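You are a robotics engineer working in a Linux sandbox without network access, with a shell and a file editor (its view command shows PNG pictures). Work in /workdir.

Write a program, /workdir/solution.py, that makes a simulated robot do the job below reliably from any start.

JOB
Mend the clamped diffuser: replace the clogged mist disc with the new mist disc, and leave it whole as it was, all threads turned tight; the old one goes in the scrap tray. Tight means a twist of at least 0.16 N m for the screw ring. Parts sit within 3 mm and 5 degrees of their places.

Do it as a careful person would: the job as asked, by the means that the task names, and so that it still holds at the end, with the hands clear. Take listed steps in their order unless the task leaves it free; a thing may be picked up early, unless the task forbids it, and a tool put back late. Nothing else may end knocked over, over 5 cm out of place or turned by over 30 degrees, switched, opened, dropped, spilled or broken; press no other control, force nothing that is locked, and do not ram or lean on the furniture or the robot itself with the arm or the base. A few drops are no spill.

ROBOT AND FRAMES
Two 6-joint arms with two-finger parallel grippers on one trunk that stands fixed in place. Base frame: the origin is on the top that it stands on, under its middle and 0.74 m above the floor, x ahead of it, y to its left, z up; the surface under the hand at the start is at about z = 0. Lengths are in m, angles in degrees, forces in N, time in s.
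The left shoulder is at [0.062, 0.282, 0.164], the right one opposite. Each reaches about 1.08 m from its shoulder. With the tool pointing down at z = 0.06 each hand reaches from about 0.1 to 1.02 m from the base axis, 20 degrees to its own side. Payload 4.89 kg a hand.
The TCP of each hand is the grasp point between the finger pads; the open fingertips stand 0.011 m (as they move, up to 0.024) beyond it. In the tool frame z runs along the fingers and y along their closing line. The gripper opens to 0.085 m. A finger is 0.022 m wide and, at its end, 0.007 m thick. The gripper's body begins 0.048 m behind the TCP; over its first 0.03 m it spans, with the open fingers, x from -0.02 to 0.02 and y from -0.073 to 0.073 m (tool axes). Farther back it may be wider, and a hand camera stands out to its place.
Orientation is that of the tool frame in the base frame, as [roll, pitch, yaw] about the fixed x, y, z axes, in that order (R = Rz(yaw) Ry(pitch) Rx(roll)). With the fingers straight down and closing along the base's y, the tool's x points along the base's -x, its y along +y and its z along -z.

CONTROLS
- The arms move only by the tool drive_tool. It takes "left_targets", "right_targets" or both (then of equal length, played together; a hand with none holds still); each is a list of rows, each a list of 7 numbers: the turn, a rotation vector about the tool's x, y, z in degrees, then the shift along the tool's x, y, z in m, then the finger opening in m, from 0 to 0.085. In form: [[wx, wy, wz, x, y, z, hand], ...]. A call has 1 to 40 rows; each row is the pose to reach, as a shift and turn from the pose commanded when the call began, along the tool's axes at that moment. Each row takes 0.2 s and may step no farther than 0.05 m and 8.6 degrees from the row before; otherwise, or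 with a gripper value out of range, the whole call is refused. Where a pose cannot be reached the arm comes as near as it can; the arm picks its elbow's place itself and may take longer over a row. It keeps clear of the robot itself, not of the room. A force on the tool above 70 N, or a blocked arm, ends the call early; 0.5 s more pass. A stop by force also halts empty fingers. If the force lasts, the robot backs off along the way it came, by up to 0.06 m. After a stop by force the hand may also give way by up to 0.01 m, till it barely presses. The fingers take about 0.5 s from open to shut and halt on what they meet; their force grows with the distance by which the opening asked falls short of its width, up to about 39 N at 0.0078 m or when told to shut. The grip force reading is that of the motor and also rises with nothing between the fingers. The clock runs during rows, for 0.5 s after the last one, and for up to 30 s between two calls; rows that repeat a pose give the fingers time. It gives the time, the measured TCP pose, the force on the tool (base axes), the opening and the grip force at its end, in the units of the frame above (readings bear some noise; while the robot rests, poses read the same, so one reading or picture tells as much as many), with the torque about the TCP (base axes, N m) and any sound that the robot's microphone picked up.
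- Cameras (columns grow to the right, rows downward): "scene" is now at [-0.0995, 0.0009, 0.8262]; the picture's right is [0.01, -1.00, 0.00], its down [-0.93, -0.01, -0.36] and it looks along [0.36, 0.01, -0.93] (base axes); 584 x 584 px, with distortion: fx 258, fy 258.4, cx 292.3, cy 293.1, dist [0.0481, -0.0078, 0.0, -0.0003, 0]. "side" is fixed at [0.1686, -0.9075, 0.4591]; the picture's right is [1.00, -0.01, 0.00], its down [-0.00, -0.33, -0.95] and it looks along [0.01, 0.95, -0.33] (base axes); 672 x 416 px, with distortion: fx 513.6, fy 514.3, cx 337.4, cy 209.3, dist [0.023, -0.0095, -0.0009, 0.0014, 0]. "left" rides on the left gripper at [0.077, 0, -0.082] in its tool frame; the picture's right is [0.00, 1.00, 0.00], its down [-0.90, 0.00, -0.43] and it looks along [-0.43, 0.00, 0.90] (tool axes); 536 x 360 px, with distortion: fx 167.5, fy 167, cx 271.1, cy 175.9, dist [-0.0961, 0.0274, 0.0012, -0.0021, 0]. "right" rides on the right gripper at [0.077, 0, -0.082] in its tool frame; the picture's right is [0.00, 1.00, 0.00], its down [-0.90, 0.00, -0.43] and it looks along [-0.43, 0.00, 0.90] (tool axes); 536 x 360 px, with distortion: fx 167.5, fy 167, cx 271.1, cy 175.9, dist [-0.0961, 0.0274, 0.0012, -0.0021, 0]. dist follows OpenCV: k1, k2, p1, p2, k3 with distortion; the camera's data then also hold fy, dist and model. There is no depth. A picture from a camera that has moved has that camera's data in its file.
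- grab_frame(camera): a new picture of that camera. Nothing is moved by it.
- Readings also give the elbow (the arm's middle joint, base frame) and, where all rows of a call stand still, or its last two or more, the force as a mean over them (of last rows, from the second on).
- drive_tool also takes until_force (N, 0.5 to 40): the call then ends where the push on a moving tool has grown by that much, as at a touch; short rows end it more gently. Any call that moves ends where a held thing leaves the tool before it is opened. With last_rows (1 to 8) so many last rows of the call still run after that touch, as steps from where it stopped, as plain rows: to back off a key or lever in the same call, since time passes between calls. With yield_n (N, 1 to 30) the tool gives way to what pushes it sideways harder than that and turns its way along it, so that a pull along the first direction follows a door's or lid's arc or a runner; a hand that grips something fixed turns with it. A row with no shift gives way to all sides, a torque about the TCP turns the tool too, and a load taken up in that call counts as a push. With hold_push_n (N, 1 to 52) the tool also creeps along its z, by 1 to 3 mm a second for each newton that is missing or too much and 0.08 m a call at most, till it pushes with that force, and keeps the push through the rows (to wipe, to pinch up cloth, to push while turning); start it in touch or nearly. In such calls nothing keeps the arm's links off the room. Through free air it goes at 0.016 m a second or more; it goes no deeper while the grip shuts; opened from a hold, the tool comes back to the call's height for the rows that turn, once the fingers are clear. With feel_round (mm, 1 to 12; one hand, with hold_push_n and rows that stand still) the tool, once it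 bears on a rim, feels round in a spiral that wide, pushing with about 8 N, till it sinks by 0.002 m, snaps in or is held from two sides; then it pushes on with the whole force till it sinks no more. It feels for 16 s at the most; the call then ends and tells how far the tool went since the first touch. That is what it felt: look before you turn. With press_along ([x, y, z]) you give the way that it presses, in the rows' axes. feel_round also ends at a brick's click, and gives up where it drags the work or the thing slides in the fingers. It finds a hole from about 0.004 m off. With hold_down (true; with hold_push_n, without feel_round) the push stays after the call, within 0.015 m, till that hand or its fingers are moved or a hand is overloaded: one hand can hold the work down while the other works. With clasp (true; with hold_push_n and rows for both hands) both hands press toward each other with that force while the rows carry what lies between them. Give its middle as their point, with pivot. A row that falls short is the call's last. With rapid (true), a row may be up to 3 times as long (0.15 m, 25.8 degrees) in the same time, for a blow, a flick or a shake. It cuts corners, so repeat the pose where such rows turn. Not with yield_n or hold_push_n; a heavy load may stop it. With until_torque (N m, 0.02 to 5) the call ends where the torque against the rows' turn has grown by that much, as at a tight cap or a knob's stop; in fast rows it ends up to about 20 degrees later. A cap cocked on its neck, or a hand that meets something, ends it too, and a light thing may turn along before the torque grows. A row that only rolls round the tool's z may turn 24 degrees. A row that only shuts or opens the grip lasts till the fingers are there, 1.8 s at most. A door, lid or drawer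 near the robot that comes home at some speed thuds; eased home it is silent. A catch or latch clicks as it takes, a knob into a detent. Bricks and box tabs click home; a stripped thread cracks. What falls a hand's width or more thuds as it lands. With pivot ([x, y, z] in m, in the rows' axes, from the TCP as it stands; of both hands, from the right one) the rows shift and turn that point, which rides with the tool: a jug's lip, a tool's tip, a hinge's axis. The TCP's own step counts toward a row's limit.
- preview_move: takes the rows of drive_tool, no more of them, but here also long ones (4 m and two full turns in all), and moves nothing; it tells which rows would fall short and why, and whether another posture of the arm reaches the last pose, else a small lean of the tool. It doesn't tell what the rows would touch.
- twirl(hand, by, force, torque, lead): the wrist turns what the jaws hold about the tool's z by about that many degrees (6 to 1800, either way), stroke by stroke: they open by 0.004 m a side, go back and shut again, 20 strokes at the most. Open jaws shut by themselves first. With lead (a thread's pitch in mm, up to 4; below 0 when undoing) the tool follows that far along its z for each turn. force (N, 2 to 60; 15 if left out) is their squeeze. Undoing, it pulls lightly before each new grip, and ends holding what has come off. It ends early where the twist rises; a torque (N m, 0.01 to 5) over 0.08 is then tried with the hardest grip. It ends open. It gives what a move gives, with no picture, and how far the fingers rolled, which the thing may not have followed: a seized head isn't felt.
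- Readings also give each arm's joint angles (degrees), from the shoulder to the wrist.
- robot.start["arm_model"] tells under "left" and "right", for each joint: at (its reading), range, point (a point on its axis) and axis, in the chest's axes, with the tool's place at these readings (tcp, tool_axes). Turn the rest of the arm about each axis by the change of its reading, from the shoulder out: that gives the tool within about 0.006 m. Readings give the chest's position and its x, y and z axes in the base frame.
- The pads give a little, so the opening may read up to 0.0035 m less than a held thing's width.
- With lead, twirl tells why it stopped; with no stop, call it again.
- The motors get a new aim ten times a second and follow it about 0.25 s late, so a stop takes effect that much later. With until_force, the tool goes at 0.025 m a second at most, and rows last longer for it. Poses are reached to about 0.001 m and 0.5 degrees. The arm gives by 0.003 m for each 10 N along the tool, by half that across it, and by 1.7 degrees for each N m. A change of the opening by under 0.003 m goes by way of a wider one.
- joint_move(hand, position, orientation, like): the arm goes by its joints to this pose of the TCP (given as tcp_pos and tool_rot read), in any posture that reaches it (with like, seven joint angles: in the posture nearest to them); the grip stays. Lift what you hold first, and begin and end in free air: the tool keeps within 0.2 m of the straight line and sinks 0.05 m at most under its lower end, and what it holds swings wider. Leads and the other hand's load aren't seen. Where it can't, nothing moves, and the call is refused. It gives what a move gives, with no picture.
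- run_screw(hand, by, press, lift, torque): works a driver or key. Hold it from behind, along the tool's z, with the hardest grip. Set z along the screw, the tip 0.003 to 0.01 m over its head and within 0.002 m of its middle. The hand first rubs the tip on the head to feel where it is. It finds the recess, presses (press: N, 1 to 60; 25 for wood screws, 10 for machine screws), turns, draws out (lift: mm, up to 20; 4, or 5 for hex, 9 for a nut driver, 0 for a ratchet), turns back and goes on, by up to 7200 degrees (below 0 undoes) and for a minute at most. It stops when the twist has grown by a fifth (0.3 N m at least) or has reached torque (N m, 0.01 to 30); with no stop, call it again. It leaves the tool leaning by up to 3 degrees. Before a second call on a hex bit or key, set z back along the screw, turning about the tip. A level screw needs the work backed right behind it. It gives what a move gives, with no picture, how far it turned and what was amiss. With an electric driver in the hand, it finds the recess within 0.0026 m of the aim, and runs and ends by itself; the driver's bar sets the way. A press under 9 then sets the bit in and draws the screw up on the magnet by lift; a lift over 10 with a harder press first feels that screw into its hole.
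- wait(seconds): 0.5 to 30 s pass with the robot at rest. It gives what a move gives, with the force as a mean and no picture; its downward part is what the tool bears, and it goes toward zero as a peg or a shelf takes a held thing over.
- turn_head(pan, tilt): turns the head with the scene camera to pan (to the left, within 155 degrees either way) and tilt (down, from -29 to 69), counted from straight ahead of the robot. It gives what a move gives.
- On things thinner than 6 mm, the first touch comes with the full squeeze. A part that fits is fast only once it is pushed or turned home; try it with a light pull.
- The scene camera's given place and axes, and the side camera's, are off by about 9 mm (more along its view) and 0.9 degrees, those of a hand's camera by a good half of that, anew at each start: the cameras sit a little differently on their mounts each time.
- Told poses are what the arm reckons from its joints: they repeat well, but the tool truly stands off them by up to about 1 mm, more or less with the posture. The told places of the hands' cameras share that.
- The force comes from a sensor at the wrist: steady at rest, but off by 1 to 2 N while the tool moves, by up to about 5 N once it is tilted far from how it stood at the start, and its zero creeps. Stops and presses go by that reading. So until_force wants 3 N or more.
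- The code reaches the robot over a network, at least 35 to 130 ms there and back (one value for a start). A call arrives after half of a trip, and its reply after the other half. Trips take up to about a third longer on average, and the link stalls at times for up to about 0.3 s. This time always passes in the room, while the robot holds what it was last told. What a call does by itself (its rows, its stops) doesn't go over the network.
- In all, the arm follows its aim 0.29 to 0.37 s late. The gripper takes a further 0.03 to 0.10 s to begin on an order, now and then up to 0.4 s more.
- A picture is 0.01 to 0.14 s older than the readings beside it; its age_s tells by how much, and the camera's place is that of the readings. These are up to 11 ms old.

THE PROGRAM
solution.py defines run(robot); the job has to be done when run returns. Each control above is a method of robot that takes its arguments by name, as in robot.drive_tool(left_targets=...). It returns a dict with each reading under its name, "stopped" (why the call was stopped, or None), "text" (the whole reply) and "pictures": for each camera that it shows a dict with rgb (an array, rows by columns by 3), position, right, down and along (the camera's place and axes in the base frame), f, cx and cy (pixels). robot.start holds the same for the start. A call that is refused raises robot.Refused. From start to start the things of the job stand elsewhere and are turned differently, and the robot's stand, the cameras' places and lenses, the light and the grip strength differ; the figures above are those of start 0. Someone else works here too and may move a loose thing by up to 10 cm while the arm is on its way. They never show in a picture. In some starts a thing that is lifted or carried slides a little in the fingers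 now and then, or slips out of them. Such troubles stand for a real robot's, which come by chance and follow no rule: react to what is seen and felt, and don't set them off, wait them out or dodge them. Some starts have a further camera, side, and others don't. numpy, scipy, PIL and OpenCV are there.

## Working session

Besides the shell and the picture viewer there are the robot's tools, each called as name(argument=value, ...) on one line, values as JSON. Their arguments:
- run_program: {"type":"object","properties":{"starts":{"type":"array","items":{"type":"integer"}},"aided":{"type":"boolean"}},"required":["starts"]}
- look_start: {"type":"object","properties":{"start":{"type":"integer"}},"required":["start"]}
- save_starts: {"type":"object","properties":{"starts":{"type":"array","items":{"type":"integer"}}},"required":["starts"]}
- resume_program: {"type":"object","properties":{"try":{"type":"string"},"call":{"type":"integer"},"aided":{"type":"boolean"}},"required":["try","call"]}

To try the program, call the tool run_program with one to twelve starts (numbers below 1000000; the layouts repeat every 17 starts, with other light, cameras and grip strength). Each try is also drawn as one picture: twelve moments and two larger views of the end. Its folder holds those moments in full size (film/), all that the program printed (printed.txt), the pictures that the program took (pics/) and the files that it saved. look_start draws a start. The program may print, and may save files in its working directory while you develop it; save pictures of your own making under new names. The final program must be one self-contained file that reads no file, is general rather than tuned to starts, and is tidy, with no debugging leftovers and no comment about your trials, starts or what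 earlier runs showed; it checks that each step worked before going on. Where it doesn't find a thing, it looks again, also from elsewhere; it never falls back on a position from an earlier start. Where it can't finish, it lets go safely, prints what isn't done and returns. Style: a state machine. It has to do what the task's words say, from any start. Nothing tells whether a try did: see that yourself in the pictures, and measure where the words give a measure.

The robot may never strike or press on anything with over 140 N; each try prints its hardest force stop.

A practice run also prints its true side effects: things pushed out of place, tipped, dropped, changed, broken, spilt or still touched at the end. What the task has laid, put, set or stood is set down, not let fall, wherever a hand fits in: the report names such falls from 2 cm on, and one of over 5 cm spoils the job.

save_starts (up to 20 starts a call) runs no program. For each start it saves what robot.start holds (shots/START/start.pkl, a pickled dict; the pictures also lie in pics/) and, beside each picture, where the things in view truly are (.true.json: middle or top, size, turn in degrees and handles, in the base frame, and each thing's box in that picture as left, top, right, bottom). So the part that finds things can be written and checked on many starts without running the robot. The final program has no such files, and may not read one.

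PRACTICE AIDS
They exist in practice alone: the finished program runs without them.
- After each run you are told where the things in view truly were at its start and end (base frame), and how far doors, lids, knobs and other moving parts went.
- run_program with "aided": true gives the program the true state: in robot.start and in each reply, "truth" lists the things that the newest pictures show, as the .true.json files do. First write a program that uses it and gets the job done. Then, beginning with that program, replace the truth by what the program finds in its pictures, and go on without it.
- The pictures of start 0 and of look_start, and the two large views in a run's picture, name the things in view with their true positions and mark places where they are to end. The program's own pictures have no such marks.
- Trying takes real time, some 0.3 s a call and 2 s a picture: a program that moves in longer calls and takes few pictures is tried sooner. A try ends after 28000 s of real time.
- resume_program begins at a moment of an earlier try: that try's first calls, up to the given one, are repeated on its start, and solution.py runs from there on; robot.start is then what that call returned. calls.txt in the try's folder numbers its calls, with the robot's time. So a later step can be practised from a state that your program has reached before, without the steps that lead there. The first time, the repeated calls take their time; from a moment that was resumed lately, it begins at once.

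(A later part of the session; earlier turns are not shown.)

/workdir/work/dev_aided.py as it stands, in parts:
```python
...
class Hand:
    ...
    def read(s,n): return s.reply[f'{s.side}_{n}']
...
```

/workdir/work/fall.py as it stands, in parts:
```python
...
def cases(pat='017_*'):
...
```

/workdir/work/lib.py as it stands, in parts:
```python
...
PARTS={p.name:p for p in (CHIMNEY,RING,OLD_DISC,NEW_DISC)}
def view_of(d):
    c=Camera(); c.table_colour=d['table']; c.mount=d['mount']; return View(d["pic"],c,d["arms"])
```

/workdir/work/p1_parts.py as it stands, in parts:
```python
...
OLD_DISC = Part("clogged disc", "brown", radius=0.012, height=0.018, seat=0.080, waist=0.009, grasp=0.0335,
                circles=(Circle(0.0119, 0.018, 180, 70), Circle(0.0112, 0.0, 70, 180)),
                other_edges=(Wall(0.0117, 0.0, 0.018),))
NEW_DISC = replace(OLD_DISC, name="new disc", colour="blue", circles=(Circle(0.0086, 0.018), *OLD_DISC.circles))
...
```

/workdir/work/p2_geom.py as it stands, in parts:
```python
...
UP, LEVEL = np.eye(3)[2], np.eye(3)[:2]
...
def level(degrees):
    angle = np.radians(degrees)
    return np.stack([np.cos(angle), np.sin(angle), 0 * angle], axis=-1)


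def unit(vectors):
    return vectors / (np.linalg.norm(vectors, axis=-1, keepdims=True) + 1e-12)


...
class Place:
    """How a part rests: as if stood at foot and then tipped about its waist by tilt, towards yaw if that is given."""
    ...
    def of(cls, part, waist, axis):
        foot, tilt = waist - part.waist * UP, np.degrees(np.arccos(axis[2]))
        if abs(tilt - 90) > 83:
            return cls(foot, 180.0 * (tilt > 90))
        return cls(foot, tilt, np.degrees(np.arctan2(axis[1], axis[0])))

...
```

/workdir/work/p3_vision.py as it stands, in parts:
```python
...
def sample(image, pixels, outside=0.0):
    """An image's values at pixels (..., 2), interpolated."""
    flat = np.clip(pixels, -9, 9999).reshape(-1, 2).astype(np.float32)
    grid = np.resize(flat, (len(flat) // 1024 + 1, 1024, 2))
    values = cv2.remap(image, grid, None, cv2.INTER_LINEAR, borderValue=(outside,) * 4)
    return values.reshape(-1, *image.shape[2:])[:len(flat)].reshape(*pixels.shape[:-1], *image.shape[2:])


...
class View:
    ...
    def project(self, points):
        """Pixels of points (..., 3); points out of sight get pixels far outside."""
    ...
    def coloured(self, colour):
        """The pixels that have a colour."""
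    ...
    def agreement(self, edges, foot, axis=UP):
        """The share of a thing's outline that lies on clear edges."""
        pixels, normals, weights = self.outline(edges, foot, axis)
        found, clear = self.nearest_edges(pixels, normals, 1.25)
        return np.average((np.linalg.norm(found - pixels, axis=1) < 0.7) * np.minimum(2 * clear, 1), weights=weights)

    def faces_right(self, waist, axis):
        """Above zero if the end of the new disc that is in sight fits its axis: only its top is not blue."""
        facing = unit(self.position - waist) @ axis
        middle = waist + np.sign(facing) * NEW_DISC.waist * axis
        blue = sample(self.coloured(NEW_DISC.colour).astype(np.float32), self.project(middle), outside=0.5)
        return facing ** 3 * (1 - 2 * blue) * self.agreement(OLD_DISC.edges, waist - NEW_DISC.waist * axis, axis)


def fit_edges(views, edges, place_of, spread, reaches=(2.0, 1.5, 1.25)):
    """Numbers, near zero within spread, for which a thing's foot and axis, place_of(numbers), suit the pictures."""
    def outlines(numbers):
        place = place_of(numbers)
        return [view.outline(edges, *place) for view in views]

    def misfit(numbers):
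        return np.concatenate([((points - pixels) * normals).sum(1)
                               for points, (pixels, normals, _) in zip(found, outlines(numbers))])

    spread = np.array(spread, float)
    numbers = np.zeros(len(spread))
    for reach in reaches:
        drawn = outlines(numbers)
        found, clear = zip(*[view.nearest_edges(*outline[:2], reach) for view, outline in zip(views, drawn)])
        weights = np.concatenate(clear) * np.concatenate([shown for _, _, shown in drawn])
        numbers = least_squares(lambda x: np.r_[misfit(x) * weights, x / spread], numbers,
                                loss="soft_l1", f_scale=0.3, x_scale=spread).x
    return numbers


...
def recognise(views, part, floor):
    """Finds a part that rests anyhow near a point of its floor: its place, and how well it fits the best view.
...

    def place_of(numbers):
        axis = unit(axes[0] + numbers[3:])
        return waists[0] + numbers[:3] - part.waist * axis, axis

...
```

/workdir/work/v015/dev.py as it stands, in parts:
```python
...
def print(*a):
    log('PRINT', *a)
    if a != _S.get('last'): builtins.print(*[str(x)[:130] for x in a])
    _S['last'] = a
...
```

```bash
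cd /workdir/work; cat p5_job.py
```

```text
# ----------------------------------------------------------------------- job

OUTWARD = (95, 70, 120, 45, 145, 20)
VIEWPOINTS = ((0.42, 0.22, 0.38, (0, -140)), (0.21, 0.13, 0.35, (-115, -10)))
MOST_TRIES = 7


class Job:
    """The states of the job; each can be entered again and returns the next one."""

    def __init__(self, robot):
        self.robot = robot
        self.room = Room()
        self.hands = {side: Hand(robot, side, self.room) for side in SIGN}
        self.hand = self.hands["left"]
        self.favoured = "left"
        self.diffuser = None
        self.tray = None
        self.places = {}
        self.yaws = {}
        self.surveys = 0
        self.ring_is_on = True

    # ---- finding things

    def survey(self):
        """Views from high up by both hands, from other points each time; they also map the room."""
        aside = 0.05 * min(self.surveys, 1) * level(137.0 * self.surveys)
        self.surveys += 1
        for hand in self.hands.values():
            hand.rise(0.33)
        for hand in sorted(self.hands.values(), key=lambda hand: -SIGN[hand.side] * hand.position[1]):
            hand.rest(20)
        views = []
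        for hand in self.hands.values():
            sign, taken = SIGN[hand.side], []
            for x, y, z, wrists in VIEWPOINTS:
                for wrist in wrists:
                    hand.travel(upright(hand.side, aside + [x, sign * y, z], sign * wrist))
                    taken.append((hand.look(), dict(self.room.arms)))
            hand.rest(OUTWARD[0])
            if hand.camera.table_colour is None:
                hand.camera.learn_table([view for view, _ in taken])
            for view, arms in taken:
                self.room.carve(view, arms)
                views.append(view)
        return views

    def look_around(self):
        """Views to all sides from above the place where the hand is."""
        hand, views = self.hand, []
        hand.rise(0.2)
        hand.grip(WIDE_OPEN)
        for wrist in (0, -115, 115):
            with suppress(Trouble):
                hand.travel(upright(hand.side, hand.position, wrist))
                views.append(hand.look())
        return views

    def search(self, part, widely):
        """The places on the table where a missing part may be."""
        views = self.survey() if widely else self.look_around()
        places = likely_places(views, part.colour, part.radius, 0.7 * part.height)
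        return [place for place in places if np.linalg.norm(place - self.diffuser) > 0.05][:3]

    def note_place(self, part, foot, others=()):
        self.places[part] = [foot, *others]
        self.room.posts[part.name] = (*foot[:2], part.radius, foot[2] + part.height)

    def note_diffuser(self, foot):
        self.diffuser = foot
        self.room.posts.update(plate=(*foot[:2], 0.072, 0.008), clamp=(*foot[:2], 0.058, 0.04),
                               body=(*foot[:2], 0.043, NECK_TOP))

    def note_tray(self, middle):
        self.tray = middle + TRAY_FLOOR * UP
        self.room.posts["tray"] = (*middle[:2], 1.15 * TRAY_RADIUS, TRAY_RIM)

    def wrists_round(self, z, count):
        """Evenly spread wrist angles with most room for the working hand at height z over the diffuser."""
        hand = self.hand
        sets = [first + np.arange(count) * 90.0 for first in np.arange(-160.0, 161 - 90 * (count - 1), 5)]
        gaps = [self.room.clearance(hand.side, [upright(hand.side, self.diffuser + z * UP, wrist) for wrist in wrists],
                                    hand.opening, ignore=self.beneath(self.diffuser)).min() for wrists in sets]
        return sets[np.argmax(np.minimum(gaps, AMPLE) - 1e-5 * np.abs(np.mean(sets, axis=1)))]

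    def calibrate(self):
        """Calibrates the working hand's camera; the hand then knows the diffuser's place exactly."""
        hand = self.hand
        hand.grip(WIDE_OPEN)
        hand.travel(upright(hand.side, self.diffuser + 0.25 * UP))
        views = [hand.look()]
        guess, _ = locate(views, BODY, self.diffuser, LEVEL, (0.035, 0.035))
        for wrist in self.wrists_round(0.18, 4):
            hand.travel(upright(hand.side, guess + 0.18 * UP, wrist))
            views.append(hand.look())
        foot, quality = calibrate(views, guess)
        if quality < SEEN:
            hand.camera.mount = np.zeros(6)
            raise Trouble("the diffuser is not where it seemed to be")
        hand.diffuser = foot

    def inspect(self, part):
        """How far a part stands off its seat, seen from two sides; None if it is not there."""
        hand, views = self.hand, []
        seat = hand.diffuser + part.seat * UP
        z = part.seat + part.height + 0.045
        poses = [upright(hand.side, hand.diffuser + z * UP, wrist) for wrist in self.wrists_round(z, 2)]
        for pose in sorted(poses, key=lambda pose: abs(pose[3] - hand.pose[3])):
            hand.travel(pose)
            views.append(hand.look())
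        found, quality = locate(views, part.circles, seat + 0.004 * UP, np.eye(3), (0.005, 0.005, 0.008))
        if quality < SEEN:
            return None
        self.note_place(part, found)
        return found - seat

    # ---- choosing hands, poses and spots

    def beneath(self, foot):
        """The names of the things that stand at this very place."""
        return [name for name, (x, y, _, _) in self.room.posts.items() if np.hypot(x - foot[0], y - foot[1]) < 0.015]

    def roomiest(self, side, part, foot, leans=(0,), outward=None):
        """The best pose for holding a part at foot, and its merit: the room that it leaves, less drawbacks.

        The yaw that held the part there before is preferred, so that it comes back unturned.
        """
        hand, facing = self.hands[side], heading(side, foot)
        former = self.yaws.get((part, foot[2] > TRAY_RIM))
        first = 0.0 if former is None else (former - facing + 7.5) % 15 - 7.5
        poses = np.array([grasp_pose(part, foot, facing + first + wrist, lean)
                          for lean in leans for wrist in range(-150, 151, 15)])
        other = None if outward is None else resting_pose(OTHER[side], outward)
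        gaps = np.min([self.room.clearance(side, way, 2 * part.radius + SLACK, None, self.beneath(foot), other)
                       for way in (poses, [hover_pose(part, pose) for pose in poses])], axis=0)
        twist = np.abs(poses[:, 3] - facing - (hand.pose[3] - heading(side, hand.pose)) / 2)
        merits = np.minimum(gaps, AMPLE) - 2e-5 * twist - 0.008 * (poses[:, 4] != 0) - 3e-4 * np.abs(poses[:, 4])
        if former is not None:
            merits += 0.01 * (gaps > 0.003) * ((poses[:, 3] - former + 1) % 360 < 2)
        for failed in hand.unreached:
            if np.linalg.norm(failed[:2] - foot[:2]) < 0.04:
                merits -= 0.006 + 0.02 * (np.abs(poses[:, 3:] - failed[3:]) < [35, 6]).all(1)
        return poses[merits.argmax()], merits.max()

    def favour(self, part, goal):
        """Favours the hand with more room for a part at goal, or else the one nearer to the diffuser."""
        self.favoured = max(SIGN, key=lambda side: self.roomiest(side, part, goal, outward=OUTWARD[0])[1]
                            + 0.007 * (SIGN[side] * self.diffuser[1] > 0))

    def use(self, side, outward=OUTWARD[0]):
        """Makes a hand the working one, with the other arm turned out of its way."""
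        hand, other = self.hands[side], self.hands[OTHER[side]]
        if hand.diffuser is None and outward != OUTWARD[0]:
            self.use(side)
        if other.outward != outward:
            if hand.outward is None:
                hand.rest(20)
            other.rest(outward)
        self.hand = hand
        if hand.diffuser is None:
            self.calibrate()

    def choose_grasp(self, part, foot):
        """Takes the hand with most room at a part for the working one, and gives its grasp."""
        choices = []
        for side in SIGN:
            for rank, outward in enumerate(OUTWARD):
                pose, merit = self.roomiest(side, part, foot, (0, -12, 12, -24, 24) if foot[2] < 0.02 else (0,), outward)
                choices.append((merit - 0.0005 * rank - 0.007 * (side != self.favoured), merit, side, outward, pose))
        _, merit, side, outward, pose = max(choices, key=lambda choice: choice[0])
        if merit < -0.03:
            self.places[part].pop(0)
            raise Trouble(f"no hand has room to take the {part.name}")
        self.use(side, outward)
        return pose

    def free_spot(self):
        """A bare spot near the diffuser for the load, where the favoured hand can take it up again."""
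        hand, part = self.hand, self.hand.load
        spots = self.room.points[::2, ::2, 0].reshape(-1, 3)
        gaps = np.minimum(self.room.bare[::2, ::2].ravel(), self.room.distance(spots + 0.005 * UP)) - part.radius
        merits = np.minimum(gaps, 0.045) - 0.12 * np.linalg.norm(spots - self.diffuser, axis=1)
        choices = []
        for index in [index for index in np.argsort(-merits) if gaps[index] > 0.012][:80]:
            pose, merit = self.roomiest(hand.side, part, spots[index], (round(hand.pose[4]),))
            _, later = self.roomiest(self.favoured, part, spots[index], outward=OUTWARD[0])
            choices.append((merits[index] + merit + later, spots[index], pose))
        if not choices:
            raise Trouble(f"there is no free spot for the {part.name}")
        return max(choices, key=lambda choice: choice[0])[1:]

    # ---- handling parts

    def approach(self, part, foot):
        """Brings the open fingers round a part near foot; gives its foot, or None if it is not there."""
        pose = self.choose_grasp(part, foot)
        hand = self.hand
        hand.rise(foot[2] + part.height + 0.03)
        hand.grip(2 * part.radius + SLACK)
        hand.travel(hover_pose(part, pose))
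        seen = hand.see(part, foot, 0.03)
        if seen is None:
            self.places[part].pop(0)
            return None
        self.note_place(part, seen)
        if np.linalg.norm(seen - foot) > 0.012:
            return None
        pose = grasp_pose(part, seen, *pose[3:])
        hand.follow([hover_pose(part, pose)])
        if not hand.follow([pose], 0.005, until_force=2 * TOUCH):
            hand.unreached.append(pose)
        elif foot[2] > TRAY_RIM or hand.see(part, seen, 0.003, GLIMPSED) is not None:
            return seen
        hand.follow([hover_pose(part, pose)], 0.01)
        return None

    def reach(self, part):
        """Brings the open fingers round a part, wherever it has got to; gives its foot."""
        searches = 0
        for _ in range(8):
            if not self.places.get(part):
                self.room.posts.pop(part.name, None)
                self.places[part] = self.search(part, widely=searches > 0)
                searches += 1
            elif (foot := self.approach(part, self.places[part][0])) is not None:
                return foot
        raise Trouble(f"the {part.name} was not found")

    def lift(self, part, foot):
        """Shuts the fingers on a part that stands at foot and lifts it clear."""
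        hand = self.hand
        hand.grip(2 * part.radius - SQUEEZE)
        if not hand.grips(part):
            raise Trouble(f"the fingers missed the {part.name}")
        hand.load, hand.hold = part, (foot - hand.position) @ hand.frame * [1, 0, 1]
        self.yaws.setdefault((part, foot[2] > TRAY_RIM), hand.pose[3])
        self.room.posts.pop(part.name, None)
        tops = [self.room.posts[name][3] for name in self.beneath(foot)]
        if not hand.follow([shifted(hand.pose, (max([foot[2], *tops]) + 0.02 - foot[2]) * UP)], 0.008):
            raise Trouble(f"the {part.name} did not come free")

    def take(self, part, goal):
        """Gets a part into an upright hand that has room at goal, setting it down in between if need be."""
        self.favour(part, goal)
        for _ in range(3):
            if self.hand.load is not part:
                self.lift(part, self.reach(part))
            side = self.hand.side
            if abs(self.hand.pose[4]) < 3 and (side == self.favoured or self.roomiest(side, part, goal)[1] > 0.002):
                return
            self.set_aside()
        raise Trouble(f"the {part.name} could not be brought to its place")

    def let_go(self, foot):
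        hand, part = self.hand, self.hand.load
        hand.load = None
        hand.grip(2 * part.radius + SLACK)
        self.note_place(part, foot)
        self.yaws[part, foot[2] > TRAY_RIM] = hand.pose[3]
        hand.follow([hover_pose(part, hand.pose)], 0.01)

    def set_down(self, foot, pose):
        """Stands the load on a surface."""
        hand, part = self.hand, self.hand.load
        hand.travel(shifted(pose, 0.016 * UP))
        hand.lower(0.026)
        if hand.position[2] > pose[2] + 0.012:
            self.room.posts[f"thing at {foot}"] = (*foot[:2], 0.02, hand.load_foot[2])
            raise Trouble(f"something is under the {part.name}")
        self.let_go(foot)

    def set_aside(self):
        self.set_down(*self.free_spot())

    def insert(self, part, rest):
        """Brings a part down onto the diffuser until its foot is at height rest, and lets go."""
        self.take(part, self.diffuser + rest * UP)
        hand = self.hand
        top = max(self.room.posts[name][3] for name in self.beneath(self.diffuser))
        pose, _ = self.roomiest(hand.side, part, hand.diffuser + rest * UP)
        hand.travel(shifted(pose, (top + 0.016 - rest) * UP))
        self.places[part].insert(0, hand.diffuser + rest * UP)
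        hand.watch_load()
        for _ in range(2):
            hand.follow([np.r_[hand.position + hand.diffuser + (top + 0.005) * UP - hand.load_foot, pose[3:]]], 0.004)
        hand.lower(top + 0.005 - rest + 0.007)
        hand.watch_load()
        if hand.load_foot[2] > rest + 0.002:
            hand.drive(np.zeros((3, 6)), hold_push_n=8, feel_round=3)
            hand.watch_load()
        self.let_go(hand.load_foot)

    def require_seated(self, part):
        offset = self.inspect(part)
        if offset is None or np.linalg.norm(offset[:2]) > 0.0025 or abs(offset[2]) > 0.0015:
            raise Trouble(f"the {part.name} does not sit in its place")

    def undo_ring(self):
        """Unscrews the ring and lifts it off."""
        self.reach(RING)
        hand = self.hand
        for _ in range(4):
            hand.twirl(-1260)
            if "come off" in hand.stopped:
                self.ring_is_on = False
                self.note_place(RING, hand.diffuser + (RING.seat + THREAD_LENGTH) * UP)
                self.lift(RING, hand.position - RING.grasp * UP)
                return
        raise Trouble("the screw ring does not come off")

    # ---- states

    def find_things(self):
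        """finding the diffuser, the tray and the new disc"""
        views = self.survey()
        diffusers = likely_places(views, "white", BODY[0].radius, 0.1)
        trays = likely_places(views, "red", TRAY_RADIUS, TRAY_RIM / 2)
        discs = likely_places(views, NEW_DISC.colour, NEW_DISC.radius, 0.7 * NEW_DISC.height)
        if not diffusers or not trays:
            raise Trouble("the diffuser or the tray was not seen")
        self.note_diffuser(diffusers[0])
        self.note_tray(trays[0])
        if discs:
            self.note_place(NEW_DISC, discs[0], discs[1:3])
        self.note_place(CHIMNEY, self.diffuser + CHIMNEY.seat * UP)
        self.room.map_clutter()
        self.favour(CHIMNEY, self.diffuser + CHIMNEY.seat * UP)
        self.use(self.favoured)
        self.note_diffuser(self.hand.diffuser)
        for part in (CHIMNEY, RING, OLD_DISC):
            self.note_place(part, self.diffuser + part.seat * UP)
        return self.remove_chimney

    def remove_chimney(self):
        """taking off the chimney"""
        self.take(CHIMNEY, self.diffuser + CHIMNEY.seat * UP)
        self.set_aside()
        return self.remove_ring

    def remove_ring(self):
        """unscrewing the ring"""
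        if self.ring_is_on:
            self.undo_ring()
        self.take(RING, self.diffuser + RING.seat * UP)
        self.set_aside()
        return self.scrap_old_disc

    def scrap_old_disc(self):
        """putting the clogged disc in the scrap tray"""
        self.take(OLD_DISC, self.tray)
        hand = self.hand
        for _ in range(3):
            pose, _ = self.roomiest(hand.side, OLD_DISC, self.tray)
            hand.travel(shifted(pose, 0.08 * UP))
            trays = likely_places([hand.look()], "red", TRAY_RADIUS, TRAY_RIM / 2)
            if not trays:
                self.set_aside()
                for middle in likely_places(self.survey(), "red", TRAY_RADIUS, TRAY_RIM / 2)[:1]:
                    self.note_tray(middle)
                raise Trouble("the tray is not where it was")
            if np.linalg.norm(trays[0][:2] - self.tray[:2]) < 0.02:
                break
            self.note_tray(trays[0])
        self.set_down(self.tray, pose)
        if hand.see(OLD_DISC, self.tray, 0.02) is None:
            raise Trouble("the clogged disc is not seen in the tray")
        return self.insert_new_disc

    def insert_new_disc(self):
        """putting in the new disc"""
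        self.insert(NEW_DISC, NEW_DISC.seat)
        self.require_seated(NEW_DISC)
        return self.set_on_ring

    def set_on_ring(self):
        """setting the ring on its thread"""
        if self.ring_is_on:
            self.undo_ring()
        self.insert(RING, RING.seat + THREAD_LENGTH)
        offset = self.inspect(RING)
        if offset is None or np.linalg.norm(offset[:2]) > 0.003 or offset[2] > THREAD_LENGTH + 0.003:
            raise Trouble("the screw ring does not rest on its thread")
        return self.tighten_ring

    def tighten_ring(self):
        """tightening the ring"""
        self.ring_is_on = True
        foot = self.reach(RING)
        hand = self.hand
        hand.follow([shifted(hand.pose, (hand.diffuser - hand.position) * [1, 1, 0])])
        stops = 0
        for _ in range(6):
            hand.twirl(1260, torque=TIGHT)
            stops = stops + 1 if "torque asked for" in hand.stopped else 0
            if stops == 2:
                break
        hand.follow([hover_pose(RING, hand.pose)], 0.01)
        offset = self.inspect(RING)
        if offset is None or stops < 2 or abs(offset[2]) > 0.0012:
            return self.set_on_ring
        return self.replace_chimney

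    def replace_chimney(self):
        """putting back the chimney"""
        self.insert(CHIMNEY, CHIMNEY.seat)
        self.require_seated(CHIMNEY)
        return None

    # ---- running

    def free_hand(self):
        """After trouble: draws back from whatever the fingers are at, keeping a load."""
        hand = self.hand
        with suppress(Trouble, self.robot.Refused):
            if not hand.load:
                hand.grip(min(max(hand.opening, hand.width + SLACK), WIDE_OPEN))
            hand.rise(min(hand.position[2] + 0.03, HIGH_Z))

    def withdraw(self):
        """Sets down what is still held and takes the hands clear."""
        for _ in range(3):
            with suppress(Trouble, self.robot.Refused):
                if self.hand.load:
                    self.set_aside()
                self.hand.rest(20)
                return
            self.free_hand()

    def run(self):
        states = [self.find_things, self.remove_chimney, self.remove_ring, self.scrap_old_disc,
                  self.insert_new_disc, self.set_on_ring, self.tighten_ring, self.replace_chimney]
        state, tries = states[0], Counter()
        while state and tries[state] < MOST_TRIES:
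            tries[state] += 1
            try:
                state = state()
            except (Trouble, self.robot.Refused) as trouble:
                print(f"While {state.__doc__}: {trouble}.")
                self.free_hand()
        self.withdraw()
        if state:
            print("Not done: " + "; ".join(left.__doc__ for left in states[states.index(state):]) + ".")
        else:
            print("The diffuser is mended.")


def run(robot):
    Job(robot).run()
```

```bash
cd /workdir/work; cat lib.py fall.py rec.py collect.py data.py cam.py; ls ../runs | tail -40; cat v015/p2_geom.py | sed -n 1,70p
```

```text
exec(''.join(open('/workdir/work/'+f).read() for f in ('p0_head.py','p1_parts.py','p2_geom.py','p3_vision.py','p4_hand.py','p5_job.py')).replace('BODY[0].radius','BODY_RADIUS'))
PARTS={p.name:p for p in (CHIMNEY,RING,OLD_DISC,NEW_DISC)}
def view_of(d):
    c=Camera(); c.table_colour=d['table']; c.mount=d['mount']; return View(d["pic"],c,d["arms"])
import glob,pickle,os,numpy as np,cv2,re
from cam import proj
NAMES = {'chimney': 'diffuser chimney', 'screw ring': 'screw ring', 'clogged disc': 'clogged mist disc', 'new disc': 'mist disc'}
def P(f): return pickle.load(open(f,'rb'))
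def cases(pat='017_*'):
    out=[]
    for run in sorted(glob.glob('/workdir/runs/'+pat),key=lambda r:(r.split('/')[-1][:3],int(r.split('start')[1]))):
        for name in NAMES:
            k=name.replace(' ','')
            far=[P(f) for f in sorted(glob.glob(f'{run}/*_far-{k}.pkl'))]; near=[P(f) for f in sorted(glob.glob(f'{run}/*_near-{k}.pkl'))]
            if not far: continue
            t=None
            for d in far+near:
                for x in d['truth']:
                    if x['name']==NAMES[name] and 'centre' in x: t=x
            out.append(dict(run=run,name=name,far=far,near=near,truth=t))
    return out
if __name__=='__main__':
    import sys
    rows=[]
    for c in cases(sys.argv[1]):
        if c['name'] not in sys.argv[2].split(',') or not c['near']: continue
        ims=[]
        for d in c['near']:
            u=proj(d['pic'],c['truth']['centre'])[0]; r=45 if c['name']=='chimney' else 32 if 'ring' in c['name'] else 22
            im=cv2.getRectSubPix(d['pic']['rgb'][:,:,::-1].copy(),(2*r,2*r),tuple(map(float,u)))
            ims.append(cv2.resize(im,(190,190),interpolation=cv2.INTER_CUBIC))
        while len(ims)<3: ims.append(ims[0]*0)
        row=np.hstack(ims); cv2.putText(row,c['run'].split('start')[1]+' t%d'%c['truth']['tilt'],(3,15),0,0.55,(0,0,255),2); rows.append(row)
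    if len(rows)%2: rows.append(rows[0]*0)
    cv2.imwrite(sys.argv[3],np.vstack([np.hstack(rows[i:i+2]) for i in range(0,len(rows),2)]))
import sys,time
from lib import *
from fall import cases
from multiprocessing import Pool
def one(c):
    part=PARTS[c['name']]; t=np.array(c['truth']['centre']); views=[view_of(d) for d in c['near']]
    rng=np.random.default_rng(1); near=t+np.r_[rng.uniform(-1,1,2)*0.5*part.radius,0]
    t0=time.process_time()
    near[2]=0.08 if t[2]>0.07 else 0
    pl,q=recognise(views,part,near); a=pl.axis; w=pl.foot+part.waist*UP
    mid=w+(part.height/2-part.waist)*a
    ims=[]
    for v in views:
        u=v.project(t); r=45 if c['name']=='chimney' else 32 if 'ring' in c['name'] else 22
        im=cv2.resize(cv2.getRectSubPix(v.rgb[:,:,::-1].astype(np.uint8).copy(),(2*r,2*r),tuple(map(float,u))),(150,150),interpolation=cv2.INTER_CUBIC)
        px,_,wt=v.outline(part.edges,w-part.waist*a,a)
        for p in px[wt>0.1]: cv2.circle(im,tuple(np.round(((p-u)*150/(2*r)+74.5)).astype(int)),1,(0,0,255),-1)
        ims.append(im)
    while len(ims)<3: ims.append(ims[0]*0)
    row=np.hstack(ims); cv2.putText(row,c['run'].split('start')[1]+' t%d q%.2f'%(c['truth']['tilt'],q),(3,15),0,0.5,(0,255,255),1)
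    return '%s %-12s n%d tilt %3d est %5.1f err %s q%.2f %.1fs'%(c['run'][-11:],c['name'],len(views),c['truth']['tilt'],np.degrees(np.arccos(a[2])),((mid-t)*1000).round(1),q,time.process_time()-t0),row
if __name__=='__main__':
    cs=[c for c in cases(sys.argv[1]) if c['near']]
    cs.sort(key=lambda c:c['name'])
    with Pool(2) as p: res=p.map(one,cs)
    for s,_ in res: print(s)
    rows=[r for _,r in res]
    while len(rows)%3: rows.append(rows[0]*0)
    cv2.imwrite('v.png',np.vstack([np.hstack(rows[i:i+3]) for i in range(0,len(rows),3)]))

NAMES = {'chimney': 'diffuser chimney', 'screw ring': 'screw ring', 'clogged disc': 'clogged mist disc', 'new disc': 'mist disc'}
def run(robot):
    job = Job(robot)
    seed = int(abs(robot.start['pictures']['left']['f']) * 1e4) % 100000
    rng = np.random.default_rng(seed)
    def shot(tag, part):
        h = job.hand
        r = robot.grab_frame(camera=h.side); _S['n'] += 1
        t = [t for t in r['truth'] if t['name'] == NAMES[part.name] and 'centre' in t]
        pickle.dump({'pic': r['pictures'][h.side], 'side': h.side, 'truth': r['truth'], 'arms': dict(job.room.arms), 'mount': h.camera.mount.copy(), 'table': h.camera.table_colour, 'pose': h.pose, 'diffuser': h.diffuser, 'part': part.name, 'posts': dict(job.room.posts)}, open('%03d_%s.pkl' % (_S['n'], tag + '-' + part.name.replace(' ', '')), 'wb'))
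        return t[0] if t else None
    def drop(part, over):
        h = job.hand
        for _ in range(30):
            lean = rng.uniform(-35, 55)
            if over:
                xy = h.diffuser[:2] + rng.uniform(0, 0.03) * level(rng.uniform(0, 360))[:2]; z = 0.087 + part.radius * 0.7 + rng.uniform(0.005, 0.02)
            else:
                xy = h.diffuser[:2] + rng.uniform(0.08, 0.15) * level(rng.uniform(0, 360))[:2]; z = rng.uniform(0.05, 0.11)
                if job.room.distance(np.r_[xy, 0.03][None])[0] < part.radius or sample(job.room.bare.astype(np.float32), ((xy - job.room.CORNER[:2]) / 0.01)[::-1][None])[0] < 0.02: continue
            pose, merit = job.roomiest(h.side, part, np.r_[xy, z], (lean,))
            if merit + 0.008 + 3e-4 * abs(lean) > 0.004: break
        h.travel(pose)
        h.load = None; h.opening = min(2 * part.radius + 0.025, 0.085)
        turn = rng.uniform(-8, 8) - np.sign(lean) * 0
        h.drive([[0, 0, 0, 0, 0, 0]] * 3)
        log('DROP', part.name, pose, over)
        h.follow([hover_pose(part, h.pose)])
        h.rise(0.2); h.grip(WIDE_OPEN)
        t = None
        for wrist in (0, -115, 115):
            with suppress(Trouble):
                h.travel(upright(h.side, np.r_[xy, 0.2], wrist)); t = shot('far', part) or t
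        builtins.print(part.name, 'over' if over else '', t and (t['centre'], t['tilt']))
        if t is None: return False
        c = np.array(t['centre'])
        job.room.posts[part.name] = (*c[:2], max(part.radius, 0.6 * part.height) * 1.2, c[2] + max(part.radius, 0.55 * part.height))
        if c[2] < -0.02: return True
        for wrist in (115, 0, -115):
            for dz in (0, 0.04, 0.08):
                p = upright(h.side, np.r_[c[:2], job.room.posts[part.name][3] + 0.045 + dz], wrist)
                if job.room.clearance(h.side, [p], WIDE_OPEN)[0] > 0.005:
                    with suppress(Trouble):
                        h.travel(p); shot('near', part)
                    break
        return c[2] < 0.06
    try:
        job.find_things()
        pickle.dump({'clutter': job.room.clutter.astype(np.float16), 'bare': job.room.bare, 'posts': job.room.posts}, open('room.pk', 'wb'))
        last = rng.choice([0, 1, 1, 2, 3, 3])
        order = [CHIMNEY, RING, OLD_DISC, NEW_DISC]
        for i, part in enumerate(order):
            if part is RING: job.undo_ring()
            job.take(part, job.diffuser + 0.08 * UP)
            if not drop(part, i == last):
                if i < 3:
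                    job.take(NEW_DISC, job.diffuser + 0.2 * UP); drop(NEW_DISC, False)
                break
    except Exception: log(traceback.format_exc()); builtins.print(traceback.format_exc()[-150:])
import glob,pickle,os,numpy as np,cv2
RUNS=sorted(glob.glob('/workdir/runs/010_*')+glob.glob('/workdir/runs/008_*'),key=lambda r:int(r.split('start')[1]))
def files(run,pat): return sorted(glob.glob(f'{run}/*_{pat}.pkl'))
def P(f): return pickle.load(open(f,'rb'))
def tr(d,name):
    for t in d['truth']:
        if t['name']==name and ('centre' in t or name=='scrap tray'): return np.array(t.get('centre',t.get('top')))
def first(run,name):
    for f in files(run,'*'):
        t=tr(P(f),name)
        if t is not None: return t
import pickle,cv2,numpy as np
def load(i): return pickle.load(open(f'/workdir/shots/{i}/start.pkl','rb'))
def K(p): return np.array([[p['f'],0,p['cx']],[0,p.get('fy',p['f']),p['cy']],[0,0,1.]])
def Rc(p): return np.array([p['right'],p['down'],p['along']],float)
def proj(p,X):
    X=np.atleast_2d(np.array(X,float)); c=(X-p['position'])@Rc(p).T
    return cv2.projectPoints(c,np.zeros(3),np.zeros(3),K(p),np.array(p.get('dist',np.zeros(5)),float))[0][:,0]
def ray(p,uv):
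    n=cv2.undistortPointsIter(np.array(uv,float).reshape(-1,1,2),K(p),np.array(p.get('dist',np.zeros(5)),float),None,None,(3,50,1e-9))[:,0]
    d=np.c_[n,np.ones(len(n))]@Rc(p); return d/np.linalg.norm(d,axis=1)[:,None]
def onz(p,uv,z):
    d=ray(p,uv); return p['position']+d*((z-p['position'][2])/d[:,2])[:,None]
def ony(p,uv,y):
    d=ray(p,uv); return p['position']+d*((y-p['position'][1])/d[:,1])[:,None]
def sheet(run,names,out,cols=2,scale=1.5,crop=None,gain=1.0):
    ims=[]
    for n in names:
        p=pickle.load(open(f'/workdir/runs/{run}/{n}.pkl','rb'))['pic']
        im=p['rgb'][:,:,::-1]
        if crop: im=im[crop[1]:crop[3],crop[0]:crop[2]]
        im=cv2.convertScaleAbs(cv2.resize(im,None,fx=scale,fy=scale,interpolation=cv2.INTER_CUBIC),alpha=gain)
        if ims: im=cv2.resize(im,ims[0].shape[1::-1])
        cv2.putText(im,n,(5,20),0,0.7,(0,0,255),2); ims.append(im)
    while len(ims)%cols: ims.append(ims[0]*0)
    cv2.imwrite('/workdir/work/'+out,np.vstack([np.hstack(ims[i:i+cols]) for i in range(0,len(ims),cols)]))
012_start6
013_start0
013_start3
013_start4
013_start5
014_start0
014_start1
014_start12
014_start2
014_start4
014_start5
014_start6
014_start7
014_start8
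014_start9
015_start29
015_start30
015_start31
015_start32
015_start33
015_start34
015_start35
015_start36
015_start37
015_start38
015_start39
015_start40
016_start40
017_start0
017_start1
017_start12
017_start2
017_start27
017_start28
017_start3
017_start4
017_start5
017_start6
017_start7
017_start9


# ------------------------------------------------------------ robot and room

UP, LEVEL = np.eye(3)[2], np.eye(3)[:2]
SIGN = {"left": 1, "right": -1}
OTHER = {"left": "right", "right": "left"}
ARM_BASE = {side: np.array([0.06, 0.42 * sign]) for side, sign in SIGN.items()}
SHOULDER_Z, UPPER_ARM, FOREARM = 0.164, 0.425, 0.392
TOOL_OFFSET, WRIST_LENGTH, TOOL_LENGTH = 0.134, 0.1, 0.242
NEAREST, LONGEST_SPAN = 0.258, 0.79
WIDE_OPEN = 0.085
TALLEST, HIGH_Z = 0.29, 0.4
AMPLE, SELF_GUARD = 0.025, 0.012
UPPER_BALLS, LOWER_BALLS, HAND_BALLS = slice(12), slice(12, None), slice(34, None)


def level(degrees):
    angle = np.radians(degrees)
    return np.stack([np.cos(angle), np.sin(angle), 0 * angle], axis=-1)


def tool_frame(poses):
    """The tool's axes as columns, for one pose or many."""
    poses = np.asarray(poses, float)
    return Rotation.from_euler("ZY", poses[..., 3:] + [0, 180], degrees=True).as_matrix()


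def heading(side, points):
    """The way an arm faces when its last joint is over a point."""
    offset = np.asarray(points)[..., :2] - ARM_BASE[side]
    distance = np.maximum(np.linalg.norm(offset, axis=-1), TOOL_OFFSET)
    return np.degrees(np.arctan2(offset[..., 1], offset[..., 0]) + SIGN[side] * np.arcsin(TOOL_OFFSET / distance))


def upright(side, point, wrist=0.0):
    """The pose at a point with the tool straight down, turned by wrist against the arm."""
    return np.r_[point, heading(side, point) + wrist, 0.0]


def resting_pose(side, outward):
    """A pose high above the table, with the arm turned away from the middle."""
    facing = SIGN[side] * outward
    offset = 0.45 * level(facing) + TOOL_OFFSET * level(facing - SIGN[side] * 90)
    return np.r_[ARM_BASE[side] + offset[:2], HIGH_Z, facing, 0.0]


def shifted(pose, shift):
    return pose + np.r_[shift, 0.0, 0.0]


def grasp_pose(part, foot, yaw, lean=0.0):
    """The pose that holds a part standing at foot."""
    fingers = tool_frame([0, 0, 0, yaw, lean])[:, 2]
    return np.r_[foot + part.height / 2 * UP - (part.grasp - part.height / 2) * fingers, yaw, lean]


def hover_pose(part, grasp):
    """The pose, back along the fingers from a grasp, from which the part is looked at."""
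    return shifted(grasp, (part.grasp - part.height - 0.045) * tool_frame(grasp)[:, 2])


def subdivide(side, corners, step):
    """Poses on arcs round the arm's base from corner to corner, the first corner left out."""
    poses = []
    for a, b in zip(corners, corners[1:]):
        ends = [complex(*(pose[:2] - ARM_BASE[side])) for pose in (a, b)]
        radii, angles = np.abs(ends), np.angle(ends)
        length = np.linalg.norm([radii.max() * np.ptp(angles), np.ptp(radii), b[2] - a[2]])
        count = int(np.ceil(max(length / step, np.linalg.norm(b[3:] - a[3:]) / 8.0) - 1e-6))
```

```bash
cd /workdir/work; python3 - <<'E'
s=open('p3_vision.py').read()
s=s.replace("[:len(flat)].reshape(*pixels.shape[:-1], *image.shape[2:])","[:len(flat)].reshape(pixels.shape[:-1] + image.shape[2:])")
open('p3_vision.py','w').write(s)
E
OMP_NUM_THREADS=1 python3 rec.py '017_*'
```

```text
/017_start0 chimney      n3 tilt  62 est  60.7 err [ 0.6 -0.6  0.5] q0.77 5.1s
/017_start1 chimney      n3 tilt  90 est  90.2 err [-0.7 -0.3  0.5] q0.75 5.3s
/017_start3 chimney      n3 tilt 180 est 180.0 err [ 0.9  0.3 -0.3] q0.90 5.1s
/017_start4 chimney      n3 tilt   0 est   0.0 err [0.6 0.3 0.5] q0.84 5.3s
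/017_start6 chimney      n3 tilt 118 est 117.6 err [-0.6  2.1 -0.2] q0.89 5.3s
/017_start9 chimney      n3 tilt 118 est 118.6 err [ 0.7 -0.   0.1] q0.99 5.1s
017_start27 chimney      n3 tilt 118 est 117.9 err [0.7 0.8 0.5] q0.99 4.9s
/017_start0 clogged disc n3 tilt 180 est   0.0 err [ 0.6 -0.8  0.4] q0.94 1.9s
/017_start1 clogged disc n3 tilt 180 est   0.0 err [-0.7  0.5 -0.8] q0.94 2.0s
/017_start3 clogged disc n3 tilt   0 est   0.0 err [ 0.8 -0.8  0. ] q0.97 1.7s
/017_start4 clogged disc n3 tilt   0 est   0.0 err [ 1.  -0.1 -0.4] q1.00 1.9s
/017_start6 clogged disc n3 tilt  91 est  89.7 err [ 0.1  1.3 -0.3] q0.93 1.9s
017_start27 clogged disc n2 tilt   0 est   0.0 err [ 0.6  0.7 -0.2] q1.00 1.3s
/017_start0 new disc     n3 tilt 124 est 117.2 err [-0.6 -1.1 -0.1] q0.97 2.7s
/017_start1 new disc     n3 tilt  91 est 148.7 err [ 0.4 -0.2  0.2] q0.31 2.9s
/017_start4 new disc     n3 tilt  58 est  62.1 err [0.4 0.1 0.4] q0.81 2.6s
/017_start6 new disc     n3 tilt 180 est 180.0 err [ 0.9  0.7 -1.2] q0.77 2.8s
/017_start9 new disc     n3 tilt  91 est  99.7 err [-0.5  1.6  0. ] q0.85 2.6s
017_start12 new disc     n3 tilt   0 est   9.1 err [ 1.2 -0.2  0.1] q0.33 2.6s
017_start27 new disc     n1 tilt  91 est  81.2 err [ 0.9  0.5 -0.2] q0.91 0.7s
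/017_start0 screw ring   n3 tilt   0 est   0.0 err [ 0.2 -0.4 -0.1] q0.95 3.6s
/017_start1 screw ring   n3 tilt 180 est 180.0 err [-1.6  0.5 -1.6] q0.78 4.1s
/017_start6 screw ring   n3 tilt   0 est   0.0 err [-0.1  1.7  0.2] q0.97 4.0s
```

View /workdir/work/v.png

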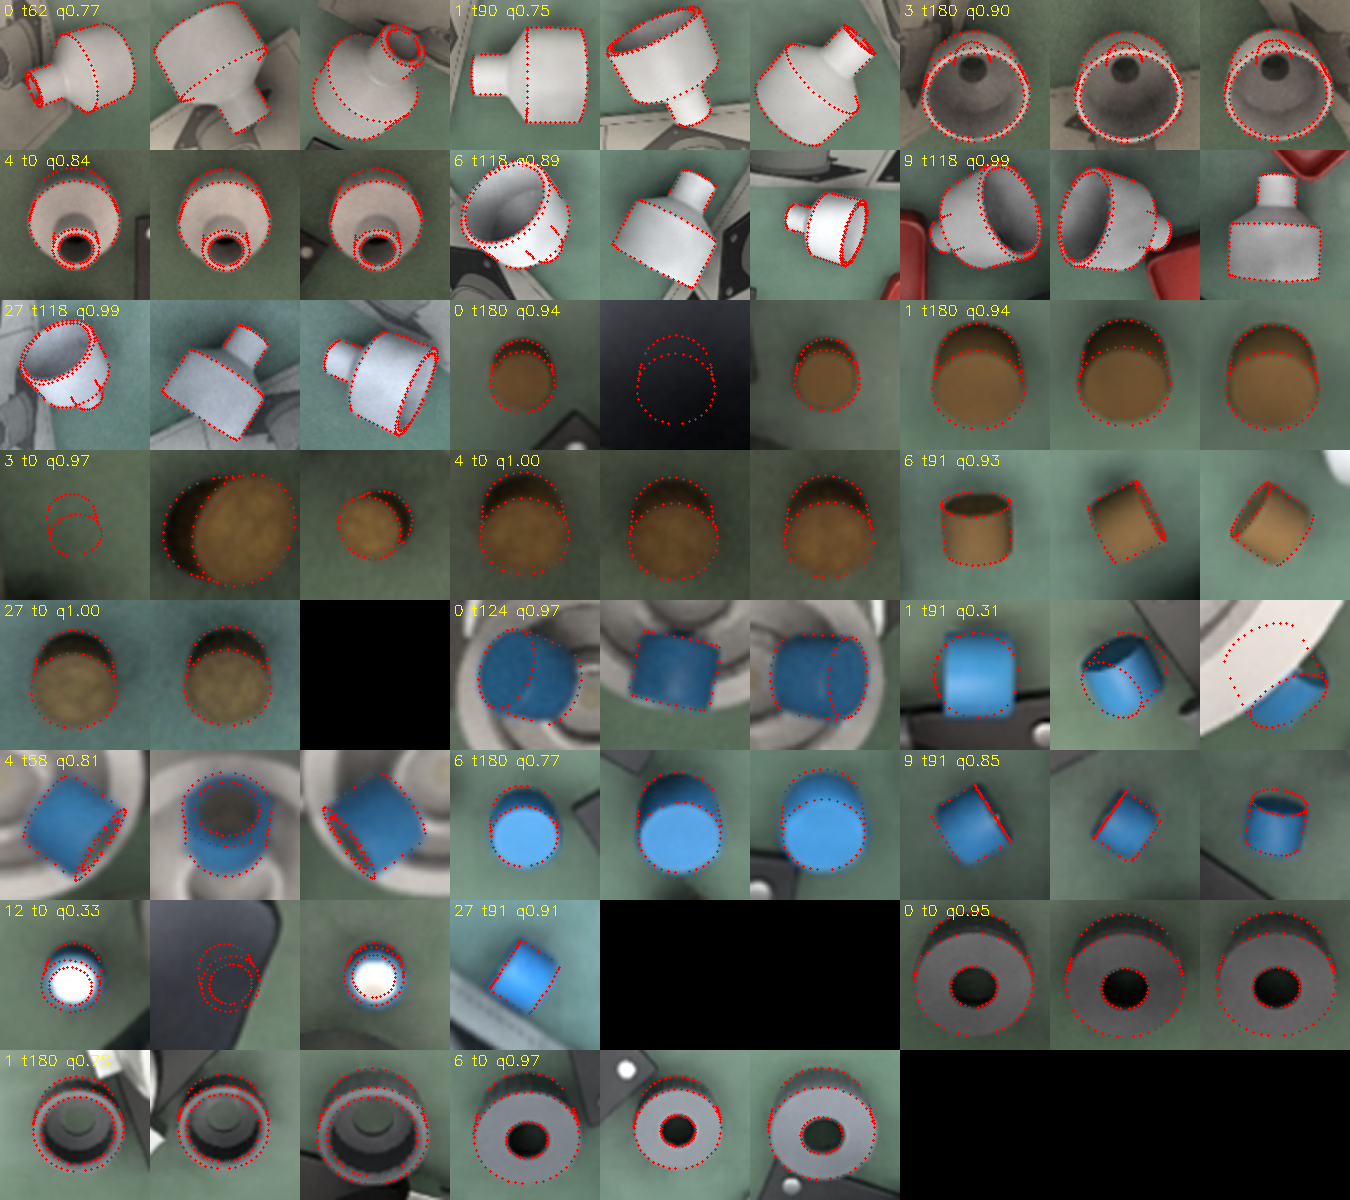

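```bash
cd /workdir/work; python3 - <<'E'
s=open('p3_vision.py').read()
a=s.index("    def faces_right"); b=s.index("def fit_edges")
s=s[:a]+'''    def faces_right(self, waist, axis):
        """Above zero if the end of the new disc that is in sight fits its axis: only its top has a metal middle."""
        facing = unit(self.position - waist) @ axis
        middle = waist + np.sign(facing) * NEW_DISC.waist * axis
        rim = middle + 0.0105 * unit(np.cross(axis, level(np.arange(0, 360, 15)) + 0.01 * UP))
        blue = sample(self.coloured(NEW_DISC.colour).astype(np.float32), self.project(np.r_[[middle], rim]))
        return facing ** 3 * (blue[1:].mean() - 2 * blue[0])


'''+s[b:]
a=s.index("    def place_of(numbers):\n        axis = unit(axes[0]"); b=s.index("def calibrate")
s=s[:a]+'''    if (part is OLD_DISC and axes[0, 2] < 0
            or part is NEW_DISC and sum(view.faces_right(waists[0], axes[0]) for view in views) < 0):
        axes = -axes

    def place_of(numbers):
        axis = unit(axes[0] + numbers[3:])
        return waists[0] + numbers[:3] - part.waist * axis, axis

    foot, axis = place_of(fit_edges(views, part.edges, place_of, [0.002] * 3 + [0.1] * 3))
    return Place.of(part, foot + part.waist * axis, axis), max(view.agreement(part.edges, foot, axis) for view in views)


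'''+s[b:]
open('p3_vision.py','w').write(s)
E
cat > rec2.py <<'E'
import sys,time
from lib import *
from fall import cases
from multiprocessing import Pool
def one(c):
    part=PARTS[c['name']]; t=np.array(c['truth']['centre']); views=[view_of(d) for d in c['near']]
    out=[]
    for k in range(int(sys.argv[3])):
        rng=np.random.default_rng(k); near=t+np.r_[rng.uniform(-1,1,2)*0.7*part.radius,0]
        near[2]=0.08 if t[2]>0.07 else 0
        pl,q=recognise(views,part,near); a=pl.axis; w=pl.foot+part.waist*UP
        mid=w+(part.height/2-part.waist)*a
        out.append('%3.0f/%3.1f/%.2f'%(pl.tilt,np.linalg.norm(mid-t)*1000,q))
    return '%s %-12s n%d tilt %3d: '%(c['run'][-11:],c['name'],len(views),c['truth']['tilt'])+'  '.join(out)
if __name__=='__main__':
    cs=[c for c in cases(sys.argv[1]) if c['near'] and c['name'] in sys.argv[2].split(',')]
    cs.sort(key=lambda c:c['name'])
    with Pool(2) as p: print('\n'.join(p.map(one,cs,1)))
E
OMP_NUM_THREADS=1 python3 rec2.py '017_*' 'new disc,clogged disc' 6
```

```text
/017_start0 clogged disc n3 tilt 180:   0/1.7/0.91    0/1.6/0.91    0/1.6/0.91    0/1.7/0.90    0/1.6/0.88    0/1.6/0.91
/017_start1 clogged disc n3 tilt 180:   0/2.1/0.90    0/2.1/0.92    0/2.1/0.94    0/2.1/0.92    0/2.1/0.96    0/2.1/0.89
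/017_start3 clogged disc n3 tilt   0:   0/1.1/0.97    0/1.1/0.97    0/1.1/0.97    0/1.1/0.97    0/1.1/0.97    0/1.1/0.97
/017_start4 clogged disc n3 tilt   0:   0/1.1/1.00    0/1.1/1.00    0/1.1/1.00    0/1.1/1.00    0/1.1/1.00    0/1.1/1.00
/017_start6 clogged disc n3 tilt  91:  90/1.3/0.93   90/1.3/0.92   90/1.3/0.93   91/1.5/0.93   90/1.3/0.93   90/1.3/0.93
017_start27 clogged disc n2 tilt   0:   0/0.9/1.00    0/0.9/1.00    0/0.9/1.00    0/0.9/1.00    0/0.9/1.00    0/0.9/1.00
/017_start0 new disc     n3 tilt 124: 119/0.9/1.00  119/1.0/1.00  119/0.9/1.00  119/0.9/1.00  119/0.9/1.00  119/1.0/1.00
/017_start1 new disc     n3 tilt  91: 147/0.4/0.41  147/0.9/0.48   89/1.0/0.87  147/0.5/0.43  147/0.9/0.44  147/0.7/0.46
/017_start4 new disc     n3 tilt  58:  60/0.8/0.74   61/0.8/0.74   61/0.8/0.75   60/0.8/0.74   60/0.8/0.74   61/0.8/0.74
/017_start6 new disc     n3 tilt 180: 180/1.1/0.97  180/1.1/0.97  180/1.1/0.97  180/1.1/0.97  180/1.1/0.97  180/1.1/0.97
/017_start9 new disc     n3 tilt  91: 100/1.7/0.89  100/1.7/0.88  100/1.7/0.88  100/1.7/0.88  100/1.7/0.89  100/1.7/0.88
017_start12 new disc     n3 tilt   0:   0/0.5/0.48    0/0.5/0.49    0/0.4/0.48    0/0.4/0.48    0/0.4/0.48    0/0.4/0.48
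017_start27 new disc     n1 tilt  91:  81/1.0/0.92   81/0.9/0.91   81/1.0/0.91   81/3.4/0.92   81/1.0/0.91   81/0.9/0.92
```

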